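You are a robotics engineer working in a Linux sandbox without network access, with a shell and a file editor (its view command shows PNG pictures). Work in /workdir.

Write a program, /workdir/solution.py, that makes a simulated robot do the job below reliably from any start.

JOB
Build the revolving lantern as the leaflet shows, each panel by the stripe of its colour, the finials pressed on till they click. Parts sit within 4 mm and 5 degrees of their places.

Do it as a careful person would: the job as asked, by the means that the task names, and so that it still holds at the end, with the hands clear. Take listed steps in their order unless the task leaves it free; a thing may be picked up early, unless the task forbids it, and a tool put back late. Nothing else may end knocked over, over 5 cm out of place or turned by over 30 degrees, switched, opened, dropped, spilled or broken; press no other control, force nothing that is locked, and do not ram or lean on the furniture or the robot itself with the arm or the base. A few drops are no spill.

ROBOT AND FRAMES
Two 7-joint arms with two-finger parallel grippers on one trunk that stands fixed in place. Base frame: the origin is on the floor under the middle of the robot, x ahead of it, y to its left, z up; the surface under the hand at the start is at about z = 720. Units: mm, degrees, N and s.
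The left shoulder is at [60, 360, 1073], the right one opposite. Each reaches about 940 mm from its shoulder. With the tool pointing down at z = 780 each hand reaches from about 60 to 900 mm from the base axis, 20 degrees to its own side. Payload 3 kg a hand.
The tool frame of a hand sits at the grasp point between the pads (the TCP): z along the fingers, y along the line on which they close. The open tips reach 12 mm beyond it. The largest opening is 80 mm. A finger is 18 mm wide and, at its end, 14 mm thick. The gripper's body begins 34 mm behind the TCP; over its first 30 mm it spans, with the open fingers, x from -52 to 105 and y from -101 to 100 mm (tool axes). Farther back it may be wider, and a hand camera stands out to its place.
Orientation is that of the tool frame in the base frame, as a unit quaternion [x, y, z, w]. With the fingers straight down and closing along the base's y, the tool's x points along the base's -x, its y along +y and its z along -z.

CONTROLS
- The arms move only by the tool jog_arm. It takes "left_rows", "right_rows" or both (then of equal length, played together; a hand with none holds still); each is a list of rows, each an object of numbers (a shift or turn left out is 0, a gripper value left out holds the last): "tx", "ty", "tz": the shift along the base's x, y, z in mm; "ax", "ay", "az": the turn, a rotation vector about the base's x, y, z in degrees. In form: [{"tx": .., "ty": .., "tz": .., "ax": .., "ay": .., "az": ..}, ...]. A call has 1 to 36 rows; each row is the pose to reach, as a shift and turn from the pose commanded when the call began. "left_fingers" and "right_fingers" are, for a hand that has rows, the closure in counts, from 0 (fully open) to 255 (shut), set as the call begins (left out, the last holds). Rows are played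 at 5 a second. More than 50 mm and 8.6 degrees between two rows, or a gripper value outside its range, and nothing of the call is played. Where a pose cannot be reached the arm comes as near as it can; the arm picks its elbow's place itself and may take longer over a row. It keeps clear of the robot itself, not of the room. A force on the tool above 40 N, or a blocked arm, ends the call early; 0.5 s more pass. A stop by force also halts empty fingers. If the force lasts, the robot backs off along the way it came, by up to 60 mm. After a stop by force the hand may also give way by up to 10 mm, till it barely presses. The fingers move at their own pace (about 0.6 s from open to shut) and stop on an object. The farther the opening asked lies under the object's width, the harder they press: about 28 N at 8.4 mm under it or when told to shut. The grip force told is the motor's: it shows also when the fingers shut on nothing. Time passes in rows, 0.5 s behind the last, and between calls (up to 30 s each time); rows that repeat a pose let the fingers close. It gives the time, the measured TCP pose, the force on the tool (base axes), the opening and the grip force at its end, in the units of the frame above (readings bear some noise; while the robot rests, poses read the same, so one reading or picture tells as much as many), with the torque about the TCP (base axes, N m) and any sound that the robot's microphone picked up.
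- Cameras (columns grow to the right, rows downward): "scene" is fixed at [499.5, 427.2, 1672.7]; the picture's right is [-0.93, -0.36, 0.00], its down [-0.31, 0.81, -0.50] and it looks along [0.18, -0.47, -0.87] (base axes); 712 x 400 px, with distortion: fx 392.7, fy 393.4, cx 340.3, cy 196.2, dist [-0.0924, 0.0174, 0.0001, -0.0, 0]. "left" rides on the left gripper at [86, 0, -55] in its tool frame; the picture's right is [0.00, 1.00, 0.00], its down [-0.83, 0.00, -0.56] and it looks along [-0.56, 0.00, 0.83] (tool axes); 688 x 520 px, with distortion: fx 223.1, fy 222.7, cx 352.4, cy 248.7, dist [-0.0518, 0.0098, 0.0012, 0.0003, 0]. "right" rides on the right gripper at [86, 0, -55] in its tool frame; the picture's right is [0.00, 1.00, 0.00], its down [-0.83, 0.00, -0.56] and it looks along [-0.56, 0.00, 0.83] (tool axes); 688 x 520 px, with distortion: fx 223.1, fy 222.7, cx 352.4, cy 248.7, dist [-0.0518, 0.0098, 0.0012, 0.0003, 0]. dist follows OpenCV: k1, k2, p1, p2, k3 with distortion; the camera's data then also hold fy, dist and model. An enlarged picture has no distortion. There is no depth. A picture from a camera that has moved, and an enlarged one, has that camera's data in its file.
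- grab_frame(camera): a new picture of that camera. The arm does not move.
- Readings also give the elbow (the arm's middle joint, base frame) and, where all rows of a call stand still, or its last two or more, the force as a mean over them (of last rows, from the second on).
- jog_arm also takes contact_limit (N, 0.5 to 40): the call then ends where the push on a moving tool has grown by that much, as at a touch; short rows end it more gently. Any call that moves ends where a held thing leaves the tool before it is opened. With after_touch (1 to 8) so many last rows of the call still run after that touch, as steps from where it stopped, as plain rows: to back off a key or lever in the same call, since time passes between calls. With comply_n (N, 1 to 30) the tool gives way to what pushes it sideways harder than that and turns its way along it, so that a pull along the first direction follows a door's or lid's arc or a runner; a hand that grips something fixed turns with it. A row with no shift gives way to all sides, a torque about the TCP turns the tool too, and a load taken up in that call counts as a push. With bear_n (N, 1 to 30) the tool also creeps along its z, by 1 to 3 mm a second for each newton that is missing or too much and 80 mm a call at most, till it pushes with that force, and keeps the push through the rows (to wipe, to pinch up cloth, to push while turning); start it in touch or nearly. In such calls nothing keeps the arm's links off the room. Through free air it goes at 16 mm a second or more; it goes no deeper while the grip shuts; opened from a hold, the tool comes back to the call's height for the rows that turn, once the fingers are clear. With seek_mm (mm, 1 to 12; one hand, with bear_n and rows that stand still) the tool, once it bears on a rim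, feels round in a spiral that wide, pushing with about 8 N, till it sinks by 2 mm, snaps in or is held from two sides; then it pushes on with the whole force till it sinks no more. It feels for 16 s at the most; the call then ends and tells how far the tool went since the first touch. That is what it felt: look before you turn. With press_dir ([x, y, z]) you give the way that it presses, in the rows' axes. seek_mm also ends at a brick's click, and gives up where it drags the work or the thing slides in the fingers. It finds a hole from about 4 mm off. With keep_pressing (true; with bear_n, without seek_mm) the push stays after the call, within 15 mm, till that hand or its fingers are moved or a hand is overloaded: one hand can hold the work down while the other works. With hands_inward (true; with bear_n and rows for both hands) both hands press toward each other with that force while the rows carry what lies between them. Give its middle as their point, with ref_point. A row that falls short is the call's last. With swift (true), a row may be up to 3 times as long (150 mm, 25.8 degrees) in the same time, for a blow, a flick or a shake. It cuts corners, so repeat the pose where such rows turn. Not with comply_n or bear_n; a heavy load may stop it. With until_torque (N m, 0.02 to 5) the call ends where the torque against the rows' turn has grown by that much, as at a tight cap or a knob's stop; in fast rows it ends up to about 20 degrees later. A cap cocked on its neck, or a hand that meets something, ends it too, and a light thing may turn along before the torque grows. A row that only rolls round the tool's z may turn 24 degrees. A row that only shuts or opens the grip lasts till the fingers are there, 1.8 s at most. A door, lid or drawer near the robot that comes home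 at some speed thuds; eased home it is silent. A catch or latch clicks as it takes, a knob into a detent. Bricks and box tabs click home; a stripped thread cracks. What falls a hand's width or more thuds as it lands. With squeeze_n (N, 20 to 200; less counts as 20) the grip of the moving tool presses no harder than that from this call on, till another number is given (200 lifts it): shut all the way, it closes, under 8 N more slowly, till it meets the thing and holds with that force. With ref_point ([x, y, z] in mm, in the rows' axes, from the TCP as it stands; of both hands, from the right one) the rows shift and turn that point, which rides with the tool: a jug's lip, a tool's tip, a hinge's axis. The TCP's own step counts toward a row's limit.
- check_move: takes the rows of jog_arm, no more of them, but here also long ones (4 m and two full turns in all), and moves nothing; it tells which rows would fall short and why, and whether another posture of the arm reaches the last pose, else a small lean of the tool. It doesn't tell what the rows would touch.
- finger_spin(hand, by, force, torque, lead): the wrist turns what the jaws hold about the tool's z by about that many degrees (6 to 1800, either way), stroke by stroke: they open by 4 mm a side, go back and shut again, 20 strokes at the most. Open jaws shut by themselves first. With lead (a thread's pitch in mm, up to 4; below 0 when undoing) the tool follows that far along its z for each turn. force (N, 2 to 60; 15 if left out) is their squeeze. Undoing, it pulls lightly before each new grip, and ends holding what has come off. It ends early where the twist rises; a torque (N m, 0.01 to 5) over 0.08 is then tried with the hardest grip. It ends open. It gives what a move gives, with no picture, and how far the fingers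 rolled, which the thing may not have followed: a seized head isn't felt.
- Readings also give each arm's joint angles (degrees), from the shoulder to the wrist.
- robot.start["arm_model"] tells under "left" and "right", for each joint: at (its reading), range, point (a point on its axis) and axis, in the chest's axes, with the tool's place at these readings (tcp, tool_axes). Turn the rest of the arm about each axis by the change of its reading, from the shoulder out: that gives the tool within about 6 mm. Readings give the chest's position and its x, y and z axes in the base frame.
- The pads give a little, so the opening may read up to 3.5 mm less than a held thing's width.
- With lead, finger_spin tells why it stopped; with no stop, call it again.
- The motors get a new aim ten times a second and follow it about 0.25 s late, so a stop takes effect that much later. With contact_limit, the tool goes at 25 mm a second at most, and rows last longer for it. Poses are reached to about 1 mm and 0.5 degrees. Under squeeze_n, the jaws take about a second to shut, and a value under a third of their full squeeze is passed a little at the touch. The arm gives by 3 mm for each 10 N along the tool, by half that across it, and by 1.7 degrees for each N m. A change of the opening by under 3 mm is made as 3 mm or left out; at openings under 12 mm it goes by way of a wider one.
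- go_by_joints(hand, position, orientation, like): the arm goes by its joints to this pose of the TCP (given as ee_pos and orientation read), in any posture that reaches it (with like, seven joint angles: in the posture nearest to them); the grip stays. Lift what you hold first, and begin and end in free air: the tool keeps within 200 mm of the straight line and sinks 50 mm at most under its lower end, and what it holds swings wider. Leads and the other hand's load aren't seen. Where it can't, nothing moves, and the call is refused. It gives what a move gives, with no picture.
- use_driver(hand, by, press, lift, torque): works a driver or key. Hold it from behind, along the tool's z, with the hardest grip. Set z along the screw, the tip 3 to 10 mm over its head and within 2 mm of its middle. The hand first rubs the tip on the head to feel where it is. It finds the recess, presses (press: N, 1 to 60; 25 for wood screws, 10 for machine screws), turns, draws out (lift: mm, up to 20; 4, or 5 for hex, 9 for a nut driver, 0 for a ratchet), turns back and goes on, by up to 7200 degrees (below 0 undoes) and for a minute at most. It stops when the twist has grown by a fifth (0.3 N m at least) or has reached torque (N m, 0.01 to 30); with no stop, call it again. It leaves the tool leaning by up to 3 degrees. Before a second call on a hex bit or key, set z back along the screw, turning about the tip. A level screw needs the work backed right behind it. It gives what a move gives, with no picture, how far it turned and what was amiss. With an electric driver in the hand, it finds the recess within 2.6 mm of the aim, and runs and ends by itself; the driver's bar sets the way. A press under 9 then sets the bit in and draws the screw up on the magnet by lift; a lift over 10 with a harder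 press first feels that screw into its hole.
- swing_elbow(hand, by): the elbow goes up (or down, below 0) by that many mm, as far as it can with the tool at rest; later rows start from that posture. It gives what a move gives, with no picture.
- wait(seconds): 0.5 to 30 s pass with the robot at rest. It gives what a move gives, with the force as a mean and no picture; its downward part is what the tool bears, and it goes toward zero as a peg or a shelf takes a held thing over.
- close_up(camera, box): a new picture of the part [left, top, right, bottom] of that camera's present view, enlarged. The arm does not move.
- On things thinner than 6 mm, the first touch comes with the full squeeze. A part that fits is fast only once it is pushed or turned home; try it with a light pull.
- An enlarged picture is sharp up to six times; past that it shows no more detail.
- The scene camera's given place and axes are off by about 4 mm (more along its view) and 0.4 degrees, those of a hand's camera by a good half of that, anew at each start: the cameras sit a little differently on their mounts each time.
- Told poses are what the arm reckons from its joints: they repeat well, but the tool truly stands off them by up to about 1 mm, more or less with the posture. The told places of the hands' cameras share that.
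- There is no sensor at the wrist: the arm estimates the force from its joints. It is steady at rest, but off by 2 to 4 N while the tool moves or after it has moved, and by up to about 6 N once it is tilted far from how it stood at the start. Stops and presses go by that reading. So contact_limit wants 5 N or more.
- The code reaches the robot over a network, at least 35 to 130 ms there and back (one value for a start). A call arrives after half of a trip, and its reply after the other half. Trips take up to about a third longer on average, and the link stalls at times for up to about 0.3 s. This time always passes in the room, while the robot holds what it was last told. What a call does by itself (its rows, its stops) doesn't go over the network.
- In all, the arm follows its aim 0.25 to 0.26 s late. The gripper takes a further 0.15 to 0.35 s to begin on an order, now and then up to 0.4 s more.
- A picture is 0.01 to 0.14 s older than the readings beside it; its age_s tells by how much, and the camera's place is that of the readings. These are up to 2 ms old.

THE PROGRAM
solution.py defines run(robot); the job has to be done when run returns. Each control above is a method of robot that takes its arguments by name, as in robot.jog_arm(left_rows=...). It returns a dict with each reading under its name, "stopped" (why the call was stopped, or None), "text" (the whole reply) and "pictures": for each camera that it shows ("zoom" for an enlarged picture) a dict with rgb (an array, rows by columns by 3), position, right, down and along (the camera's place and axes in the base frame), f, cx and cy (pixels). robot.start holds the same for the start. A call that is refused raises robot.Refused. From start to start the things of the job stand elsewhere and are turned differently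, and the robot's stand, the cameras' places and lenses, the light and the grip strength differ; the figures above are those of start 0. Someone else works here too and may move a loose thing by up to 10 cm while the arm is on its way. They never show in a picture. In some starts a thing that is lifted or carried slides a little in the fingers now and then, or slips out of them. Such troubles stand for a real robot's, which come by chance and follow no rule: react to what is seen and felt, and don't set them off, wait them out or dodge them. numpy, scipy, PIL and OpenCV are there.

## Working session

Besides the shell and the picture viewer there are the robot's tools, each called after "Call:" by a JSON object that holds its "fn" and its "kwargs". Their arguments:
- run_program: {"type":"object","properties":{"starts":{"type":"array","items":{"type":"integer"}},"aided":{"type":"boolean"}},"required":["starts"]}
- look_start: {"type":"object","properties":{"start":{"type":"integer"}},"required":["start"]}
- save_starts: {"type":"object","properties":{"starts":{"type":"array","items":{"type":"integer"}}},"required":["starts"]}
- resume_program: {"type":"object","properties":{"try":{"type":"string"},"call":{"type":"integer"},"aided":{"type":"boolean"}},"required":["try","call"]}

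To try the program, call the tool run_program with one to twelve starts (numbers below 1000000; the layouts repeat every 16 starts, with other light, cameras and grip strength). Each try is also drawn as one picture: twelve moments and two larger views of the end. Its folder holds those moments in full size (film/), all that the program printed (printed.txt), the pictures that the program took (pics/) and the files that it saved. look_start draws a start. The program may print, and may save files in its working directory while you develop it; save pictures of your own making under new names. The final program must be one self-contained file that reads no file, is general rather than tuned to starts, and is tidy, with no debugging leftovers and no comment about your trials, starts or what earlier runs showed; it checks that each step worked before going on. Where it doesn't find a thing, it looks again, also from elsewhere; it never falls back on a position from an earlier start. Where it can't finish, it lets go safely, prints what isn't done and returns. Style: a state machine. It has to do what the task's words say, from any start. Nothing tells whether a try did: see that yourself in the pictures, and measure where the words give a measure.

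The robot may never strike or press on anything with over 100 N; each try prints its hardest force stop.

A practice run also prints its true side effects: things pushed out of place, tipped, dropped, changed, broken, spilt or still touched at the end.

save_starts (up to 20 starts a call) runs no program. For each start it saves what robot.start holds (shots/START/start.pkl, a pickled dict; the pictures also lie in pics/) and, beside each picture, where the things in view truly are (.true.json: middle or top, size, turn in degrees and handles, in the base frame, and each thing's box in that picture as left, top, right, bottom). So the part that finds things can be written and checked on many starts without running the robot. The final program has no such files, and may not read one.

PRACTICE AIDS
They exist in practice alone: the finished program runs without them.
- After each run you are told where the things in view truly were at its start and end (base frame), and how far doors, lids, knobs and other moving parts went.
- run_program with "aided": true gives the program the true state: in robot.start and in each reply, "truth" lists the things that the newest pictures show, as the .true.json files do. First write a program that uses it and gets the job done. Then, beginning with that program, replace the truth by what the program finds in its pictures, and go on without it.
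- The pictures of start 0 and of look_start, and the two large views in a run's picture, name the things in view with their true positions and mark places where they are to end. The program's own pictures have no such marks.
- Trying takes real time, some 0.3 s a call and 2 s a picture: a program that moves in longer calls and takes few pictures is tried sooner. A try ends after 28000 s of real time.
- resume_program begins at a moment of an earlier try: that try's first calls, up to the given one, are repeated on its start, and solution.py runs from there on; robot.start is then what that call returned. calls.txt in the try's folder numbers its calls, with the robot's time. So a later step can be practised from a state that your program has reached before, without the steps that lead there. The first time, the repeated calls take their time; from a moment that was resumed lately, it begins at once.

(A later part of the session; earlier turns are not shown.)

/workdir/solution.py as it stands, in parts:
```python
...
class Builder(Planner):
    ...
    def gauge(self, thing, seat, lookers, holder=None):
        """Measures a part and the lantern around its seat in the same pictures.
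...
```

```bash
cd /workdir; tail -5 runs/018_start16/printed.txt | cut -c1-200; python dev/sum.py 018 | grep -v ' find \|is lost' | awk '!s[substr($0,index($0,$2),60)]++' | cut -c1-140 | head -90
```

```text
Trouble: a finial doesn't sit in its place.
Trouble: the fingers met something on the way to a finial.
Trouble: a finial is lost.
Trouble: a finial is lost.
Trouble: the lantern isn't where it was.
== 018_start16 #677 gauge q 0.83 fq 0.76 own [ 1.5  0.5 -0.7  0.4  0.5 -0.4] whole [-0.1  0.2  0.  -0. ]
   #26 task finial [-112.6 7.4 8.5] tilt 87 left c15.6 to [-169.9 70. 9.2] tilt 87
  #37 task finial [-183.4 71.3 9.6] tilt 87 right c5.9 to [-182.4 110. 2.1] tilt 8
     #44 PRINT Trouble: the right hand finds no way to [575. 28. 792.].
  #96 task tea light [ 65.6 -113.6 15.8] tilt 1 right c5.3 to [ 0. 31. 22.] tilt 0
     #105 PRINT Trouble: the left hand finds no way to [ 420. 470. 1120.].
  #125 task tea light [ 81.6 -409.1 14.1] tilt 1 right c11.7 to [ 0.5 -31.6 22.4] tilt 0
     #136 gauge q 0.43 fq 0.74 own [-0. -0.2 -0. -0.3 0.1 0.1] whole [0.1 0.1 0.1 0. ]
  #147 task spindle [-144.6 400. 58.9] tilt 0 left c1.7 to [ 0.3 -0.4 6.9] tilt 0
     #158 gauge q 0.58 fq 0.77 own [ 1.5 0.9 8.1 -0. 1. -0.2] whole [-0.6 -0.1 0.2 0.1]
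  #298 task red panel [ -44.3 -361.9 58.3] tilt 0 right c6.2 to [57.5 -0.5 28.4] tilt 0
     #300 confirm quality 0.39 moved [ 0.2 0.9 -0.6]
  #310 task red panel [ 21.2 -224.6 59.4] tilt 0 right c6.2 to [57.5 -0.5 28.4] tilt 0
     #337 inspect off 3.68 turned 1.85 at [56.4 -0.7 29.1]
  #337 task yellow panel [ -42.9 -224.1 60.2] tilt 1 right c2.1 to [ 0.8 58.7 27.7] tilt 0
     #339 confirm quality 0.41 moved [ 0.2 -0.8 -0.6]
  #348 task yellow panel [ 20.7 -362.6 58.9] tilt 1 right c2.1 to [ 0.8 58.7 27.7] tilt 0
     #351 confirm quality 0.43 moved [ 2. 0.8 -1.1]
  #453 task finial [-149.7 -29.6 12.7] tilt 0 right c1.2 to [ 57.4 57.1 155.3] tilt 0
     #473 enter depth -9.41 F [-1. -0.1 -0.2]
     #485 enter depth -9.44 F [-0.5 0.1 -0.3]
     #497 enter depth -9.41 F [-0.8 0.8 -1.1]
     #509 enter depth -9.09 F [-1.3 0.6 -0.2]
     #521 enter depth -8.60 F [0.3 0.2 0.1]
     #522 PRINT Trouble: a finial doesn't go into its seat.
      #539 jog_arm stopped=stopped in row 6 (right hand): the force on the tool passed its limit heard=None
     #539 press clicked False depth 5.65
     #544 PRINT A finial was pressed hard, but no click was heard.
     #546 gauge q 0.18 fq 0.66 own [-0.1 -0.1 -1.8 0.1 0.5 0.1] whole [ 1.9 0.3 -0.5 -0.1]
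     #546 inspect off 34.04 turned 0.52 at [ 79.4 31.7 154.2]
     #549 gauge q 0.53 fq 0.64 own [-11.2 7.3 -1.4 4. 0.5 -1.7] whole [ 0.9 2.8 -0.8 0.1]
     #549 inspect off 21.85 turned 4.21 at [ 68.2 39.9 152.9]
     #549 PRINT Trouble: a finial doesn't sit in its place.
  #549 task finial [ 70.2 39.7 165. ] tilt 4 right c2.5 to [-182.7 -180. 1. ] tilt 0
     #551 confirm quality 0.77 moved [-0.4 2.5 3.7]
  #551 task finial [ 69.8 42.2 168.7] tilt 1 right c2.5 to [-182.7 -180. 1. ] tilt 0
     #555 PRINT Trouble: the fingers met something on the way to a finial.
  #654 task finial [-183. 108.4 13.2] tilt 0 right c2.0 to [ 59.6 58.7 155.6] tilt 0
      #660 jog_arm stopped=None heard=thud
     #667 gauge q 0.80 fq 0.40 own [ 0.6 0.1 -1.1 0.2 0.3 -0.2] whole [ 1. -0. -0.1 0.4]
     #667 PRINT Trouble: the lantern isn't where it was.
   tasks 25 snaps 0 max off 34.0 turned 4.2 min q 0.18
== 018_start17 end t=864 real=1958 cpu=136
   #60 task finial [-145.2 13.9 8.6] tilt 87 right c21.6 to [-182.5 10.5 3.6] tilt 19
   #72 task base [ 0. 0. 14.] tilt 0 right c1.1 to [-44. 0. 0.] tilt 0
     #77 push off [-50.5 0.4 0.3] way [-43.3 0.3 -0. ] F [ 4.3 -0.8 3.8]
  #106 task tea light [ 4. -136.4 15.8] tilt 0 right c4.6 to [-37.9 -31.2 22.4] tilt 0
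     #116 gauge q 0.38 fq 0.71 own [ 3.3 -0.2 -2.4 -0.5 1.7 -0.1] whole [ 0.3 0. -0.1 0. ]
     #119 gauge q 0.40 fq 0.71 own [ 0.4 -0.3 -0.2 -0.4 -1.7 -0.1] whole [ 0. -0.2 -0.1 0. ]
  #255 task post [-144.3 350.8 79.3] tilt 0 right c2.7 to [-94.5 -58.1 7.9] tilt 0
      #262 jog_arm stopped=stopped in row 9 (right hand): the held thing left the tool; the comma heard=thud
     #262 PRINT Trouble: a post has slipped out of the fingers.
     #515 PRINT Not in place: post, red panel, yellow panel, yellow panel, red panel, crown, finial, finial, finial, finial.
   tasks 13 snaps 0 max off 1.7 turned 2.3 min q 0.38
== 018_start19 end t=148 real=368 cpu=58
   #37 task finial [-120.7 49.2 8.2] tilt 86 left c14.7 to [-182.8 -159.9 2.1] tilt 8
  #48 task finial [-114.3 104.1 7.8] tilt 87 right c12.7 to [-182.8 -219.9 2. ] tilt 8
     #63 PRINT Not in place: tea light, tea light, spindle, carousel, post, post, post, post, red panel, yellow panel, yellow panel, red pan
== 018_start20 end t=1493 real=2893 cpu=203
   #37 task finial [-122.2 -73.6 8.2] tilt 88 right c19.4 to [-181.4 130.2 3.7] tilt 19
  #54 task finial [-179.3 130.3 9.6] tilt 87 left c8.9 to [-181.4 130.2 1. ] tilt 0
     #58 confirm quality 0.42 moved [-1.4 0.9 -0. ]
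     #67 aside finial [-181.2 126.7 13.1] tilt 0 q 0.23 off [-0. -3.4 -0.5]
  #89 task tea light [ -64.6 -446.8 4.2] tilt 0 right c5.2 to [ 0. 30.6 22.5] tilt 1
     #112 unblock
   #112 task red panel [ 21.6 -226.4 58.8] tilt 2 right c5.2 to [ -13.3 -186.3 0.7] tilt 12
     #124 aside red panel [ -31.7 -186.9 80.7] tilt 15 q 0.17 off [-3.4 -0.1 22.9]
  #317 task tea light [ 71.3 -242.1 15.8] tilt 0 right c2.7 to [ -1.1 -32.1 21.8] tilt 1
     #326 gauge q 0.42 fq 0.75 own [-0.1 -0.9 -2.2 0.7 4.5 -0.1] whole [0. 0.2 0.1 0.1]
  #342 task spindle [-142.8 399.9 58.9] tilt 0 right c3.3 to [-0.7 -0.9 7. ] tilt 1
     #345 confirm quality 0.87 moved [-3.4 0.1 -1.1]
  #392 task post [-145.9 200.5 79.7] tilt 0 right c1.5 to [57.7 57.2 8.6] tilt 1
     #411 enter depth 1.55 F [ 0.8 -0.6 0.2]
  #537 task yellow panel [ 20.7 -363.6 59.1] tilt 1 right c1.4 to [-0. 56.7 27.8] tilt 0
     #565 inspect off 3.51 turned 0.94 at [ 0.2 60.3 31.2]
  #565 task yellow panel [ -43.7 -226.3 58.6] tilt 2 right c3.0 to [ -0.4 -58.9 27.5] tilt 0
     #567 confirm quality 0.35 moved [ 0.2 0. -0. ]
  #610 task red panel [ -50.6 -175.6 47.8] tilt 1 right c2.4 to [-58.1 -0.3 27.4] tilt 0
     #612 confirm quality 0.20 moved [-1.2 -0.2 0.1]
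     #886 PRINT Not in place: red panel, crown, finial, finial, finial, finial.
   tasks 19 snaps 0 max off 3.5 turned 2.9 min q 0.42
== 018_start21 end t=644 real=1518 cpu=121
   #40 task finial [-120. -95.9 8.6] tilt 87 right c18.2 to [-182.3 -159.7 3.6] tilt 19
     #44 confirm quality 0.42 moved [ 0.2 -0.2 -0.8]
   #53 task finial [-121.4 -101.8 7.8] tilt 87 right c24.5 to [-182.3 -159.7 3.6] tilt 19
   #64 task finial [-111.3 -45.7 8.9] tilt 87 right c21.5 to [-182.2 -9.7 3.6] tilt 19
   #75 task finial [-137.6 43.6 8.3] tilt 88 right c20.6 to [-182.2 60.3 3.6] tilt 19
   #86 task base [-0. 0. 14.] tilt 0 right c0.9 to [-44. 0. 0.] tilt 0
     #91 push off [-50.2 0.7 1. ] way [-43.7 0.1 -0. ] F [ 6.9 -0.9 5.9]
   #97 task base [-36.1 -0.9 14.5] tilt 0 right c0.6 to [-44. 0. 0.] tilt 0
```

```bash
cd /workdir && sed -n '/^#453 task/,/^#486/p' runs/018_start16/log.txt | cut -c1-150 | head -14; tail -2 runs/018_start16/calls.txt; ls -la --time-style=full-iso runs/018_start16/{log.txt,calls.txt,solution.py} | cut -c30-; python - <<'E'
import cv2,numpy as np,glob
f=sorted(glob.glob('runs/018_start16/ov/*gauge.jpg'))
a=[cv2.imread(x) for x in f if 462<int(x.split('/')[-1][:3])<474]
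cv2.imwrite('m0.jpg',cv2.resize(np.vstack([a[0],a[-1]]),None,fx=.7,fy=.7,interpolation=cv2.INTER_AREA))
E
```

```text
#453 task finial [-149.7  -29.6   12.7] tilt 0 right c1.2 to [ 57.4  57.1 155.3] tilt 0 z [ 3.1  1.4 -9.4] [ 3.2  1.2 -9.4] t=812 real=2035 cpu=171
#456 confirm quality 0.84 moved [-1.1 -1.  -0. ]
#458 grip width 16.40 off [-0.1  0.   0. ]
#463 gauge q 0.81 fq 0.78 own [-0.6 -0.2  0.4 -0.1  0.6  0.2] whole [-0.1  0.1  0.1 -0.2]
#466 gauge q 0.83 fq 0.78 own [ 0.1 -0.  -0.  -0.1  0.2  0.1] whole [-0.2 -0.1  0.2 -0. ]
#470 lined off [-0.1 -0.1  9. ] turn [0.3 0.3 0. ]
#473 gauge q 0.84 fq 0.79 own [-0.1  0.   0.1 -0.1  0.4 -0.2] whole [-0.2 -0.2 -0.4  0. ]
#473 enter depth -9.41 F [-1.  -0.1 -0.2]
#476 gauge q 0.85 fq 0.79 own [ 0.1  0.2 -0.  -0.1 -0.4 -0. ] whole [ 0.1  0.1 -0.1  0.1]
#479 gauge q 0.84 fq 0.78 own [-0.1 -0.3  0.4 -0.   0.1 -0.1] whole [ 0.1 -0.1  0.1  0. ]
#482 lined off [ 0.4 -0.2  9.2] turn [0.2 0.1 0. ]
#485 gauge q 0.85 fq 0.78 own [ 0.   0.  -0.   0.  -0.2 -0.1] whole [ 0.  -0.1 -0.1 -0.1]
#485 enter depth -9.44 F [-0.5  0.1 -0.3]
#488 gauge q 0.84 fq 0.79 own [ 0.2  0.4 -0.4  0.   0.1 -0.2] whole [-0.  -0.1 -0.2 -0.2]
676 1149.6 s jog_arm
677 1149.8 s close_up
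30 1970-01-01 00:00:00.000000000 +0000 runs/018_start16/calls.txt
16 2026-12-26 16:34:50.661392797 +0000 runs/018_start16/log.txt
48 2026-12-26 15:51:47.811646976 +0000 runs/018_start16/solution.py
```

View /workdir/m0.jpg

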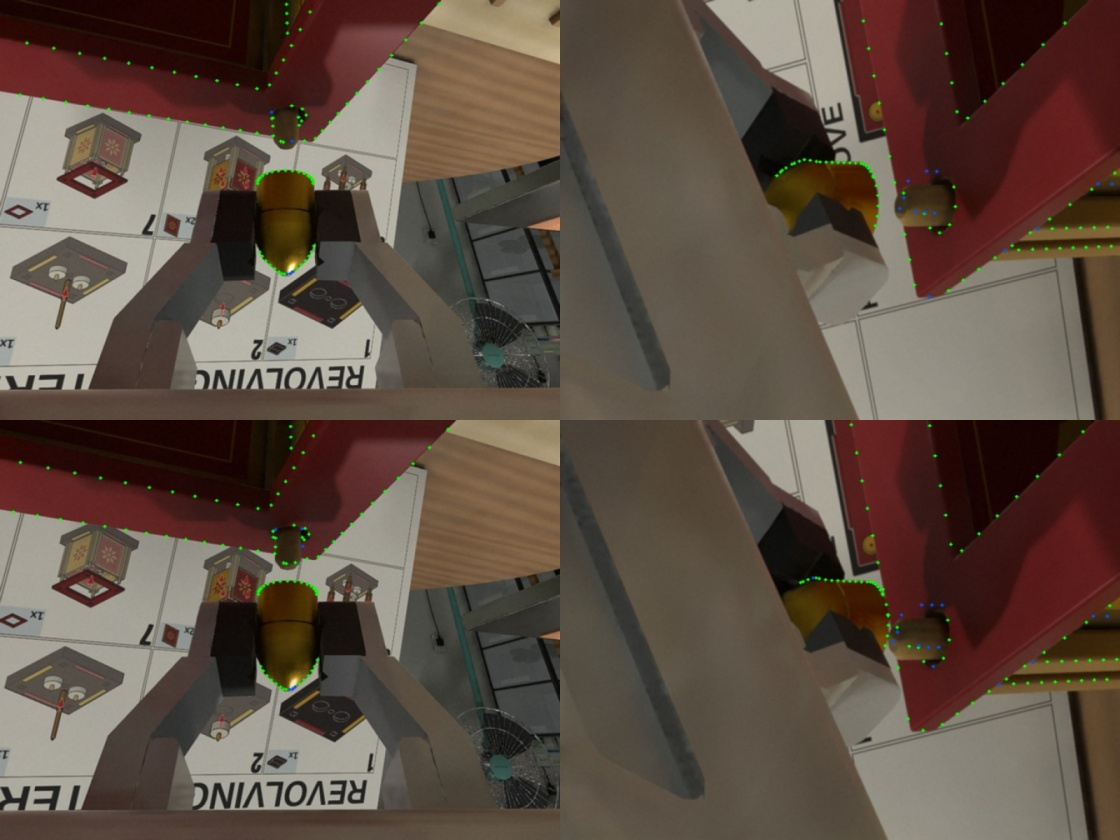

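```bash
cd /workdir; ls; wc -l src/*.py; ls -d runs/* tries/* 2>/dev/null | tail -20
```

```text
a.png
a.txt
b.png
dev
fin.pkl
ls_truth.py
m0.jpg
m0.png
m1.png
pics
runs
shots
solution.py
src
start0
state.pkl
   206 src/a_geometry.py
   153 src/b_arm.py
   302 src/c_parts.py
   316 src/d_vision.py
   287 src/e_motion.py
   261 src/f_scene.py
   224 src/g_plan.py
   150 src/h_skills.py
   388 src/i_job.py
  2287 total
runs/012_start14
runs/012_start2
runs/013_start1
runs/013_start11
runs/013_start12
runs/014_start12
runs/015_start12
runs/016_start12
runs/017_start16
runs/017_start17
runs/017_start19
runs/017_start20
runs/017_start21
runs/017_start24
runs/018_start16
runs/018_start17
runs/018_start19
runs/018_start20
runs/018_start21
runs/018_start24
```

```bash
cd /workdir; cat src/e_motion.py
```

```text
# ----------------------------------------------------------------------------------------------
# The robot among the things: clearance, routes, moves and pictures.
# ----------------------------------------------------------------------------------------------
FULL_OPENING = 80.0
ROUTE_CLEARANCE = 16.0
ROW_SHIFT, ROW_TURN, MOST_ROWS = 45.0, 7.8, 36
SAFE_HEIGHTS = (0, 860, 920, 980, 1040, 1100, 1160)


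class Trouble(Exception):
    """A step didn't work as meant."""


class NoWay(Trouble):
    """A hand can't get to where it is wanted."""


class Slipped(Trouble):
    """A thing has left the fingers."""


class LanternMoved(Trouble):
    """The base isn't where it was believed to be."""


class Hand:
    """An arm with its gripper and its camera."""

    def __init__(self, start, name):
        self.name, self.arm = name, Kinematics(start, name)
        self.load = None               # the thing that it holds
        self.hold = None               # that thing's pose in the tool frame
        self.grip_width = 0.0          # the opening when it took that thing
        self.aim = None                # the pose commanded, which rows count from
        self.read(start)
        self.lens = start["pictures"][name]
        self.mount = inverse(self.pose) @ camera_pose(self.lens)
        self.mount_error, self.board_colour = np.eye(4), BOARD_COLOUR
        self.home = pose((420, self.arm.side * 470, 1120), TOOL_DOWN)

    def read(self, reply):
        rotation = Rotation.from_quat(reply[self.name + "_orientation"]).as_matrix()
        self.settle(pose(reply[self.name + "_ee_pos"], rotation))
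        self.joints = np.array(reply[self.name + "_joint angles"], float)
        self.opening = float(reply[self.name + "_gripper_width"])
        if self.aim is None or reply["stopped"]:
            self.aim = self.pose

    def aimed_at(self, target):
        """Notes a command; the arm always rests within its dead band of the pose commanded."""
        off = max(distance(self.pose, target) / 0.9, angle_between(self.pose, target) / 0.6)
        self.aim = target if off <= 1 else between(self.pose, target, 0 if off > 3 else 1 / off)

    def settle(self, tool):
        self.pose = tool
        if self.load:
            self.load.pose = tool @ self.hold

    def holds(self):
        """Whether the fingers are still as far apart as when they took their load."""
        return self.opening > self.grip_width - min(4.0, 0.6 * self.grip_width)

    def gripper(self, tool):
        return [solid.moved(tool) for solid in PALM[:3] + finger_solids(self.opening)]

    def solids(self, tool=None, joints=None):
        """The hand and the arm, as they stand or at another pose."""
        tool, joints = (self.pose, self.joints) if tool is None else (tool, joints)
        middles, radii = self.arm.balls(joints)
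        return self.gripper(tool) + [solid.moved(tool) for solid in PALM[3:] + [CAMERA_BODY]] + [
            Solid(pose(middle), (radius, radius, 0.8 * radius), True)
            for middle, radius in zip(middles[0], radii)]


def paced(poses, steps):
    """Poses one row apart along a path, no farther than the step that each stretch allows."""
    times = [0.0]
    for a, b, step in zip(poses, poses[1:], steps):
        shift, spin = distance(a, b), angle_between(a, b)
        times.append(times[-1] + max((shift + 1.5 * spin) / step, shift / ROW_SHIFT,
                                     spin / ROW_TURN, 1e-6))
    places = np.interp(np.linspace(0, times[-1], math.ceil(times[-1]) + 1)[1:],
                       times, np.arange(len(poses)))
    stretches = np.minimum(places.astype(int), len(poses) - 2)
    return [between(poses[i], poses[i + 1], place - i) for i, place in zip(stretches, places)]


def counts(opening):
    return int(round(255 * (1 - np.clip(opening / FULL_OPENING, 0, 1))))


class Cell:
    """The robot and the things that it knows of."""

    def __init__(self, robot):
        self.robot = robot
        self.left, self.right = self.hands = [Hand(robot.start, name) for name in ("left", "right")]
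        self.things = []
        self.unexplored = []           # solids around what hasn't been looked at yet
        self.heard = ""

    def call(self, control, **arguments):
        try:
            reply = getattr(self.robot, control)(**arguments)
        except self.robot.Refused as refusal:
            raise Trouble(f"{control} was refused: {refusal}") from refusal
        self.heard += str(reply.get("heard") or "")
        for hand in self.hands:
            if hand.name + "_ee_pos" in reply:
                hand.read(reply)
        return reply

    def other(self, hand):
        return self.right if hand is self.left else self.left

    def solids(self, *without):
        return [TABLE] + [solid for thing in self.things if thing not in without
                          for solid in thing.solids()]

    def play(self, hand, poses, opening=None, **options):
        """Leads the tool through poses, one to a row, and gives the last call's reply."""
        if opening is not None:
            options[hand.name + "_fingers"] = counts(opening)
        while True:
            rows = []
            for target in poses[:MOST_ROWS]:
                spin = turn_vector(target[:3, :3] @ hand.aim[:3, :3].T)
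                if rows and np.linalg.norm(spin) > 170:
                    break
                values = np.r_[target[:3, 3] - hand.aim[:3, 3], spin].round(3).tolist()
                rows.append(dict(zip(("tx", "ty", "tz", "ax", "ay", "az"), values)))
            reply = self.call("jog_arm", **{hand.name + "_rows": rows}, **options)
            reached, poses = poses[len(rows) - 1], poses[len(rows):]
            if not reply["stopped"]:
                hand.aimed_at(reached)
            if hand.load and opening is None and not hand.holds():
                raise Slipped(f"a {hand.load.kind.name} has slipped out of the fingers")
            if reply["stopped"] or not poses or distance(hand.pose, reached) > 4:
                return reply

    def glide(self, hand, waypoints, step=15.0, rest=1, **options):
        """Moves straight from waypoint to waypoint."""
        poses = [row for a, b in zip([hand.aim] + waypoints, waypoints)
                 for row in paced([a, b], [step])]
        return self.play(hand, poses + poses[-1:] * rest, **options)

    def clearances(self, hand, joints, opening, solids):
        """The room around the hand, its load and its arm, at each posture of a path."""
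        skin = [PALM_SKIN[::2], finger_skin(opening)[::2], finger_skin(hand.opening)[1::2]]
        skin = np.vstack(skin + ([apply(hand.hold, hand.load.kind.skin)] if hand.load else []))
        middles, radii = hand.arm.balls(joints)
        for tool, balls in zip(hand.arm.forward(joints)[0], middles):
            yield min(least_gap(apply(tool, skin), solids), least_gap(balls, solids, radii))

    def route(self, hand, target, posture, opening, solids):
        """The rows of a clear way to the target in that posture, or None."""
        def rises(tool, joints, height):
            rise = max(0.0, height - tool[2, 3])
            for back in (0.0, 0.5) if rise else (0.0,):
                top = hand.arm.within_reach(shifted(tool, rise * (UP - back * tool[:3, 2] * (1, 1, 0))))
                path = hand.arm.follow(joints, [top]) if rise else np.array([joints])
                if path is not None:
                    yield path

        ends = list(self.clearances(hand, np.array([hand.joints, posture]), opening, solids))
        lowest, afar = min(hand.pose[2, 3], target[2, 3]), distance(hand.pose, target) > 70
        for height in SAFE_HEIGHTS:
            if 0 < height <= lowest or (height < SAFE_HEIGHTS[1] > lowest and afar):
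                continue
            for up, down in itertools.product(rises(hand.pose, hand.joints, height),
                                              rises(target, posture, height)):
                count = math.ceil(np.abs(down[-1] - up[-1]) @ (8, 8, 6, 6, 2, 3, 1.5) / 30) + 1
                joints = np.vstack([up, np.linspace(up[-1], down[-1], count + 1)[1:-1], down[::-1]])
                tools = [hand.aim, *hand.arm.forward(joints)[0][1:-1], target]
                done = np.cumsum([0] + [distance(a, b) + angle_between(a, b)
                                        for a, b in zip(tools, tools[1:])])
                needed = np.minimum(ends[0] + 0.15 * done, ends[1] + 0.15 * (done[-1] - done))
                needed[:len(up)], needed[-len(down):] = min(ends[0], 8.0), min(ends[1], 8.0)
                room = []
                for gap, need in zip(self.clearances(hand, joints, opening, solids), needed):
                    if gap < min(need, ROUTE_CLEARANCE) - 2:
                        break
                    room.append(max(gap, 0.0))
                else:
                    return paced(tools, 12 + 1.2 * np.minimum(room[:-1], room[1:]))
        return None

    def travel(self, hand, target, posture=None, opening=None, may_displace=True):
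        """Goes to the target by a clear way. The other hand makes room, or this one goes round."""
        other = self.other(hand)
        width = hand.opening if opening is None else opening
        for _ in range(4):
            postures = hand.arm.postures(target, hand.joints) if posture is None else [posture]
            if not postures:
                break
            goal = min(postures, key=lambda joints: np.abs(joints - hand.joints).sum())
            fixed, arm = self.solids(hand.load) + self.unexplored, other.solids()
            in_the_way = next(self.clearances(hand, goal[None], width, arm)) < 18
            rows = None if in_the_way else self.route(hand, target, goal, width, fixed + arm)
            if rows:
                reply = self.play(hand, rows + rows[-1:], opening)
                if distance(hand.pose, target) < 3 and angle_between(hand.pose, target) < 2:
                    return
                if reply["stopped"]:
                    raise Trouble(f"the {hand.name} hand was stopped: {reply['stopped']}")
            elif may_displace and distance(other.pose, other.home) > 10:
                self.travel(other, other.home, may_displace=False)
            elif not in_the_way and target is not hand.home and distance(hand.pose, hand.home) > 10:
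                self.travel(hand, hand.home, may_displace=False)
            else:
                break
        raise NoWay(f"the {hand.name} hand finds no way to {target[:3, 3].round()}")

    def picture(self, hand, points, margin=10.0):
        """An enlarged picture from a hand's camera that shows the points and a margin around."""
        lens, local = hand.lens, apply(inverse(hand.pose @ hand.mount), np.atleast_2d(points))
        depth = np.maximum(local[:, 2], 10.0)
        flat = np.clip(local[:, :2] / depth[:, None], -1.8, 1.8)
        square = (flat ** 2).sum(1, keepdims=True)
        flat *= 1 + lens["dist"][0] * square + lens["dist"][1] * square ** 2
        pixels = flat * lens["f"] + (lens["cx"], lens["cy"])
        size = np.array(lens["rgb"].shape[1::-1], float)
        border = (margin * lens["f"] / depth)[:, None]
        low, high = np.clip((pixels - border).min(0), 0, size), np.clip((pixels + border).max(0), 0, size)
        span = size * max(((high - low) / size).max(), 1 / 6)
        corner = np.clip((low + high - span) / 2, 0, size - span)
        reply = self.call("close_up", camera=hand.name,
                          box=np.r_[corner, corner + span].round().astype(int).tolist())
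        blockers = hand.gripper(hand.pose) + self.other(hand).solids()
        return View(reply["pictures"]["zoom"], hand, blockers)

    def viewpoints(self, hand, points, azimuth, elevation, reach, spin=None, period=360.0,
                   keep_off=(), hidden_by=None):
        """Tool poses and postures from which the camera sees the points, the best first.

        It is wanted at that azimuth (within the period), elevation and reach from them."""
        points = np.atleast_2d(points)
        target = points.mean(0)
        outward = heading(target - hand.arm.shoulder)
        turns = np.array([tool_rotation(outward + swing, lean, roll)
                          for swing in (-50, -25, 0, 25, 50) for lean in (0, 20, 40, 60)
                          for roll in ((-90, 0, 90, 180) if spin is None else (spin,))])
        eyes = [target + turn((0, 0, around)) @ turn((0, -up, 0)) @ (far, 0, 0)
                for around in azimuth + np.arange(0, 360, 22.5)
                for up in (elevation - 15, elevation, elevation + 15)
                for far in (0.8 * reach, reach, 1.25 * reach, 1.6 * reach)]
        tools = np.tile(np.eye(4), (len(eyes), len(turns), 1, 1))
        tools[..., :3, :3] = turns
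        tools[..., :3, 3] = np.array(eyes)[:, None] - turns @ hand.mount[:3, 3]
        tools = np.vstack([hand.aim[None], tools.reshape(-1, 4, 4)])
        cameras = tools @ hand.mount
        ways = cameras[:, :3, 3] - target
        local = (points - cameras[:, None, :3, 3]) @ cameras[:, :3, :3]
        aside, under = np.degrees(np.arctan2(local[..., :2].transpose(2, 0, 1), local[..., 2]))
        framing = ((aside / 45) ** 6 + ((under + 15) / 32) ** 6).mean(1)
        far = np.linalg.norm(ways, axis=1)
        around = wrapped(np.degrees(np.arctan2(ways[:, 1], ways[:, 0])) - azimuth, period)
        up = np.degrees(np.arcsin(ways[:, 2] / far))
        cost = ((around * np.cos(np.radians(elevation)) / 22) ** 2 + ((up - elevation) / 18) ** 2
                + (np.log(far / reach) / 0.3) ** 2 + framing
                + angles_from(hand.pose[:3, :3], tools) / 150 + 1.5)
        cost[0] += -1.5 if spin is None else np.inf
        cost[(hand.arm.slack(tools) < 5) | (framing > 12)] = np.inf
        solids = self.solids(hand.load) + self.unexplored + list(keep_off)
        hidden_by = self.solids(hand.load) if hidden_by is None else hidden_by
        waiting = [(cost[i], False, i) for i in np.argsort(cost)[:500] if np.isfinite(cost[i])]
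        while waiting:
            total, rated, i = heapq.heappop(waiting)
            if not rated:
                blocked = hidden(cameras[i][:3, 3], points, hidden_by + hand.gripper(tools[i]), -0.6)
                heapq.heappush(waiting, (total + 12 * blocked.mean(), True, i))
            elif least_gap(apply(tools[i], PALM_SKIN[::3]), solids) >= 20:
                for posture in hand.arm.postures(tools[i], hand.joints) if i else [hand.joints]:
                    if next(self.clearances(hand, posture[None], hand.opening, solids)) > 20:
                        yield tools[i], posture
                        break

    def face(self, hand, points, *wishes, may_displace=True, **more):
        """Brings a hand's camera to a good view of the points, and tells whether it could."""
        for tool, posture in itertools.islice(self.viewpoints(hand, points, *wishes, **more), 6):
            try:
                if distance(tool, hand.aim) > 0:
                    self.travel(hand, tool, posture, may_displace=may_displace)
                return True
            except NoWay:
                continue
        return False
```

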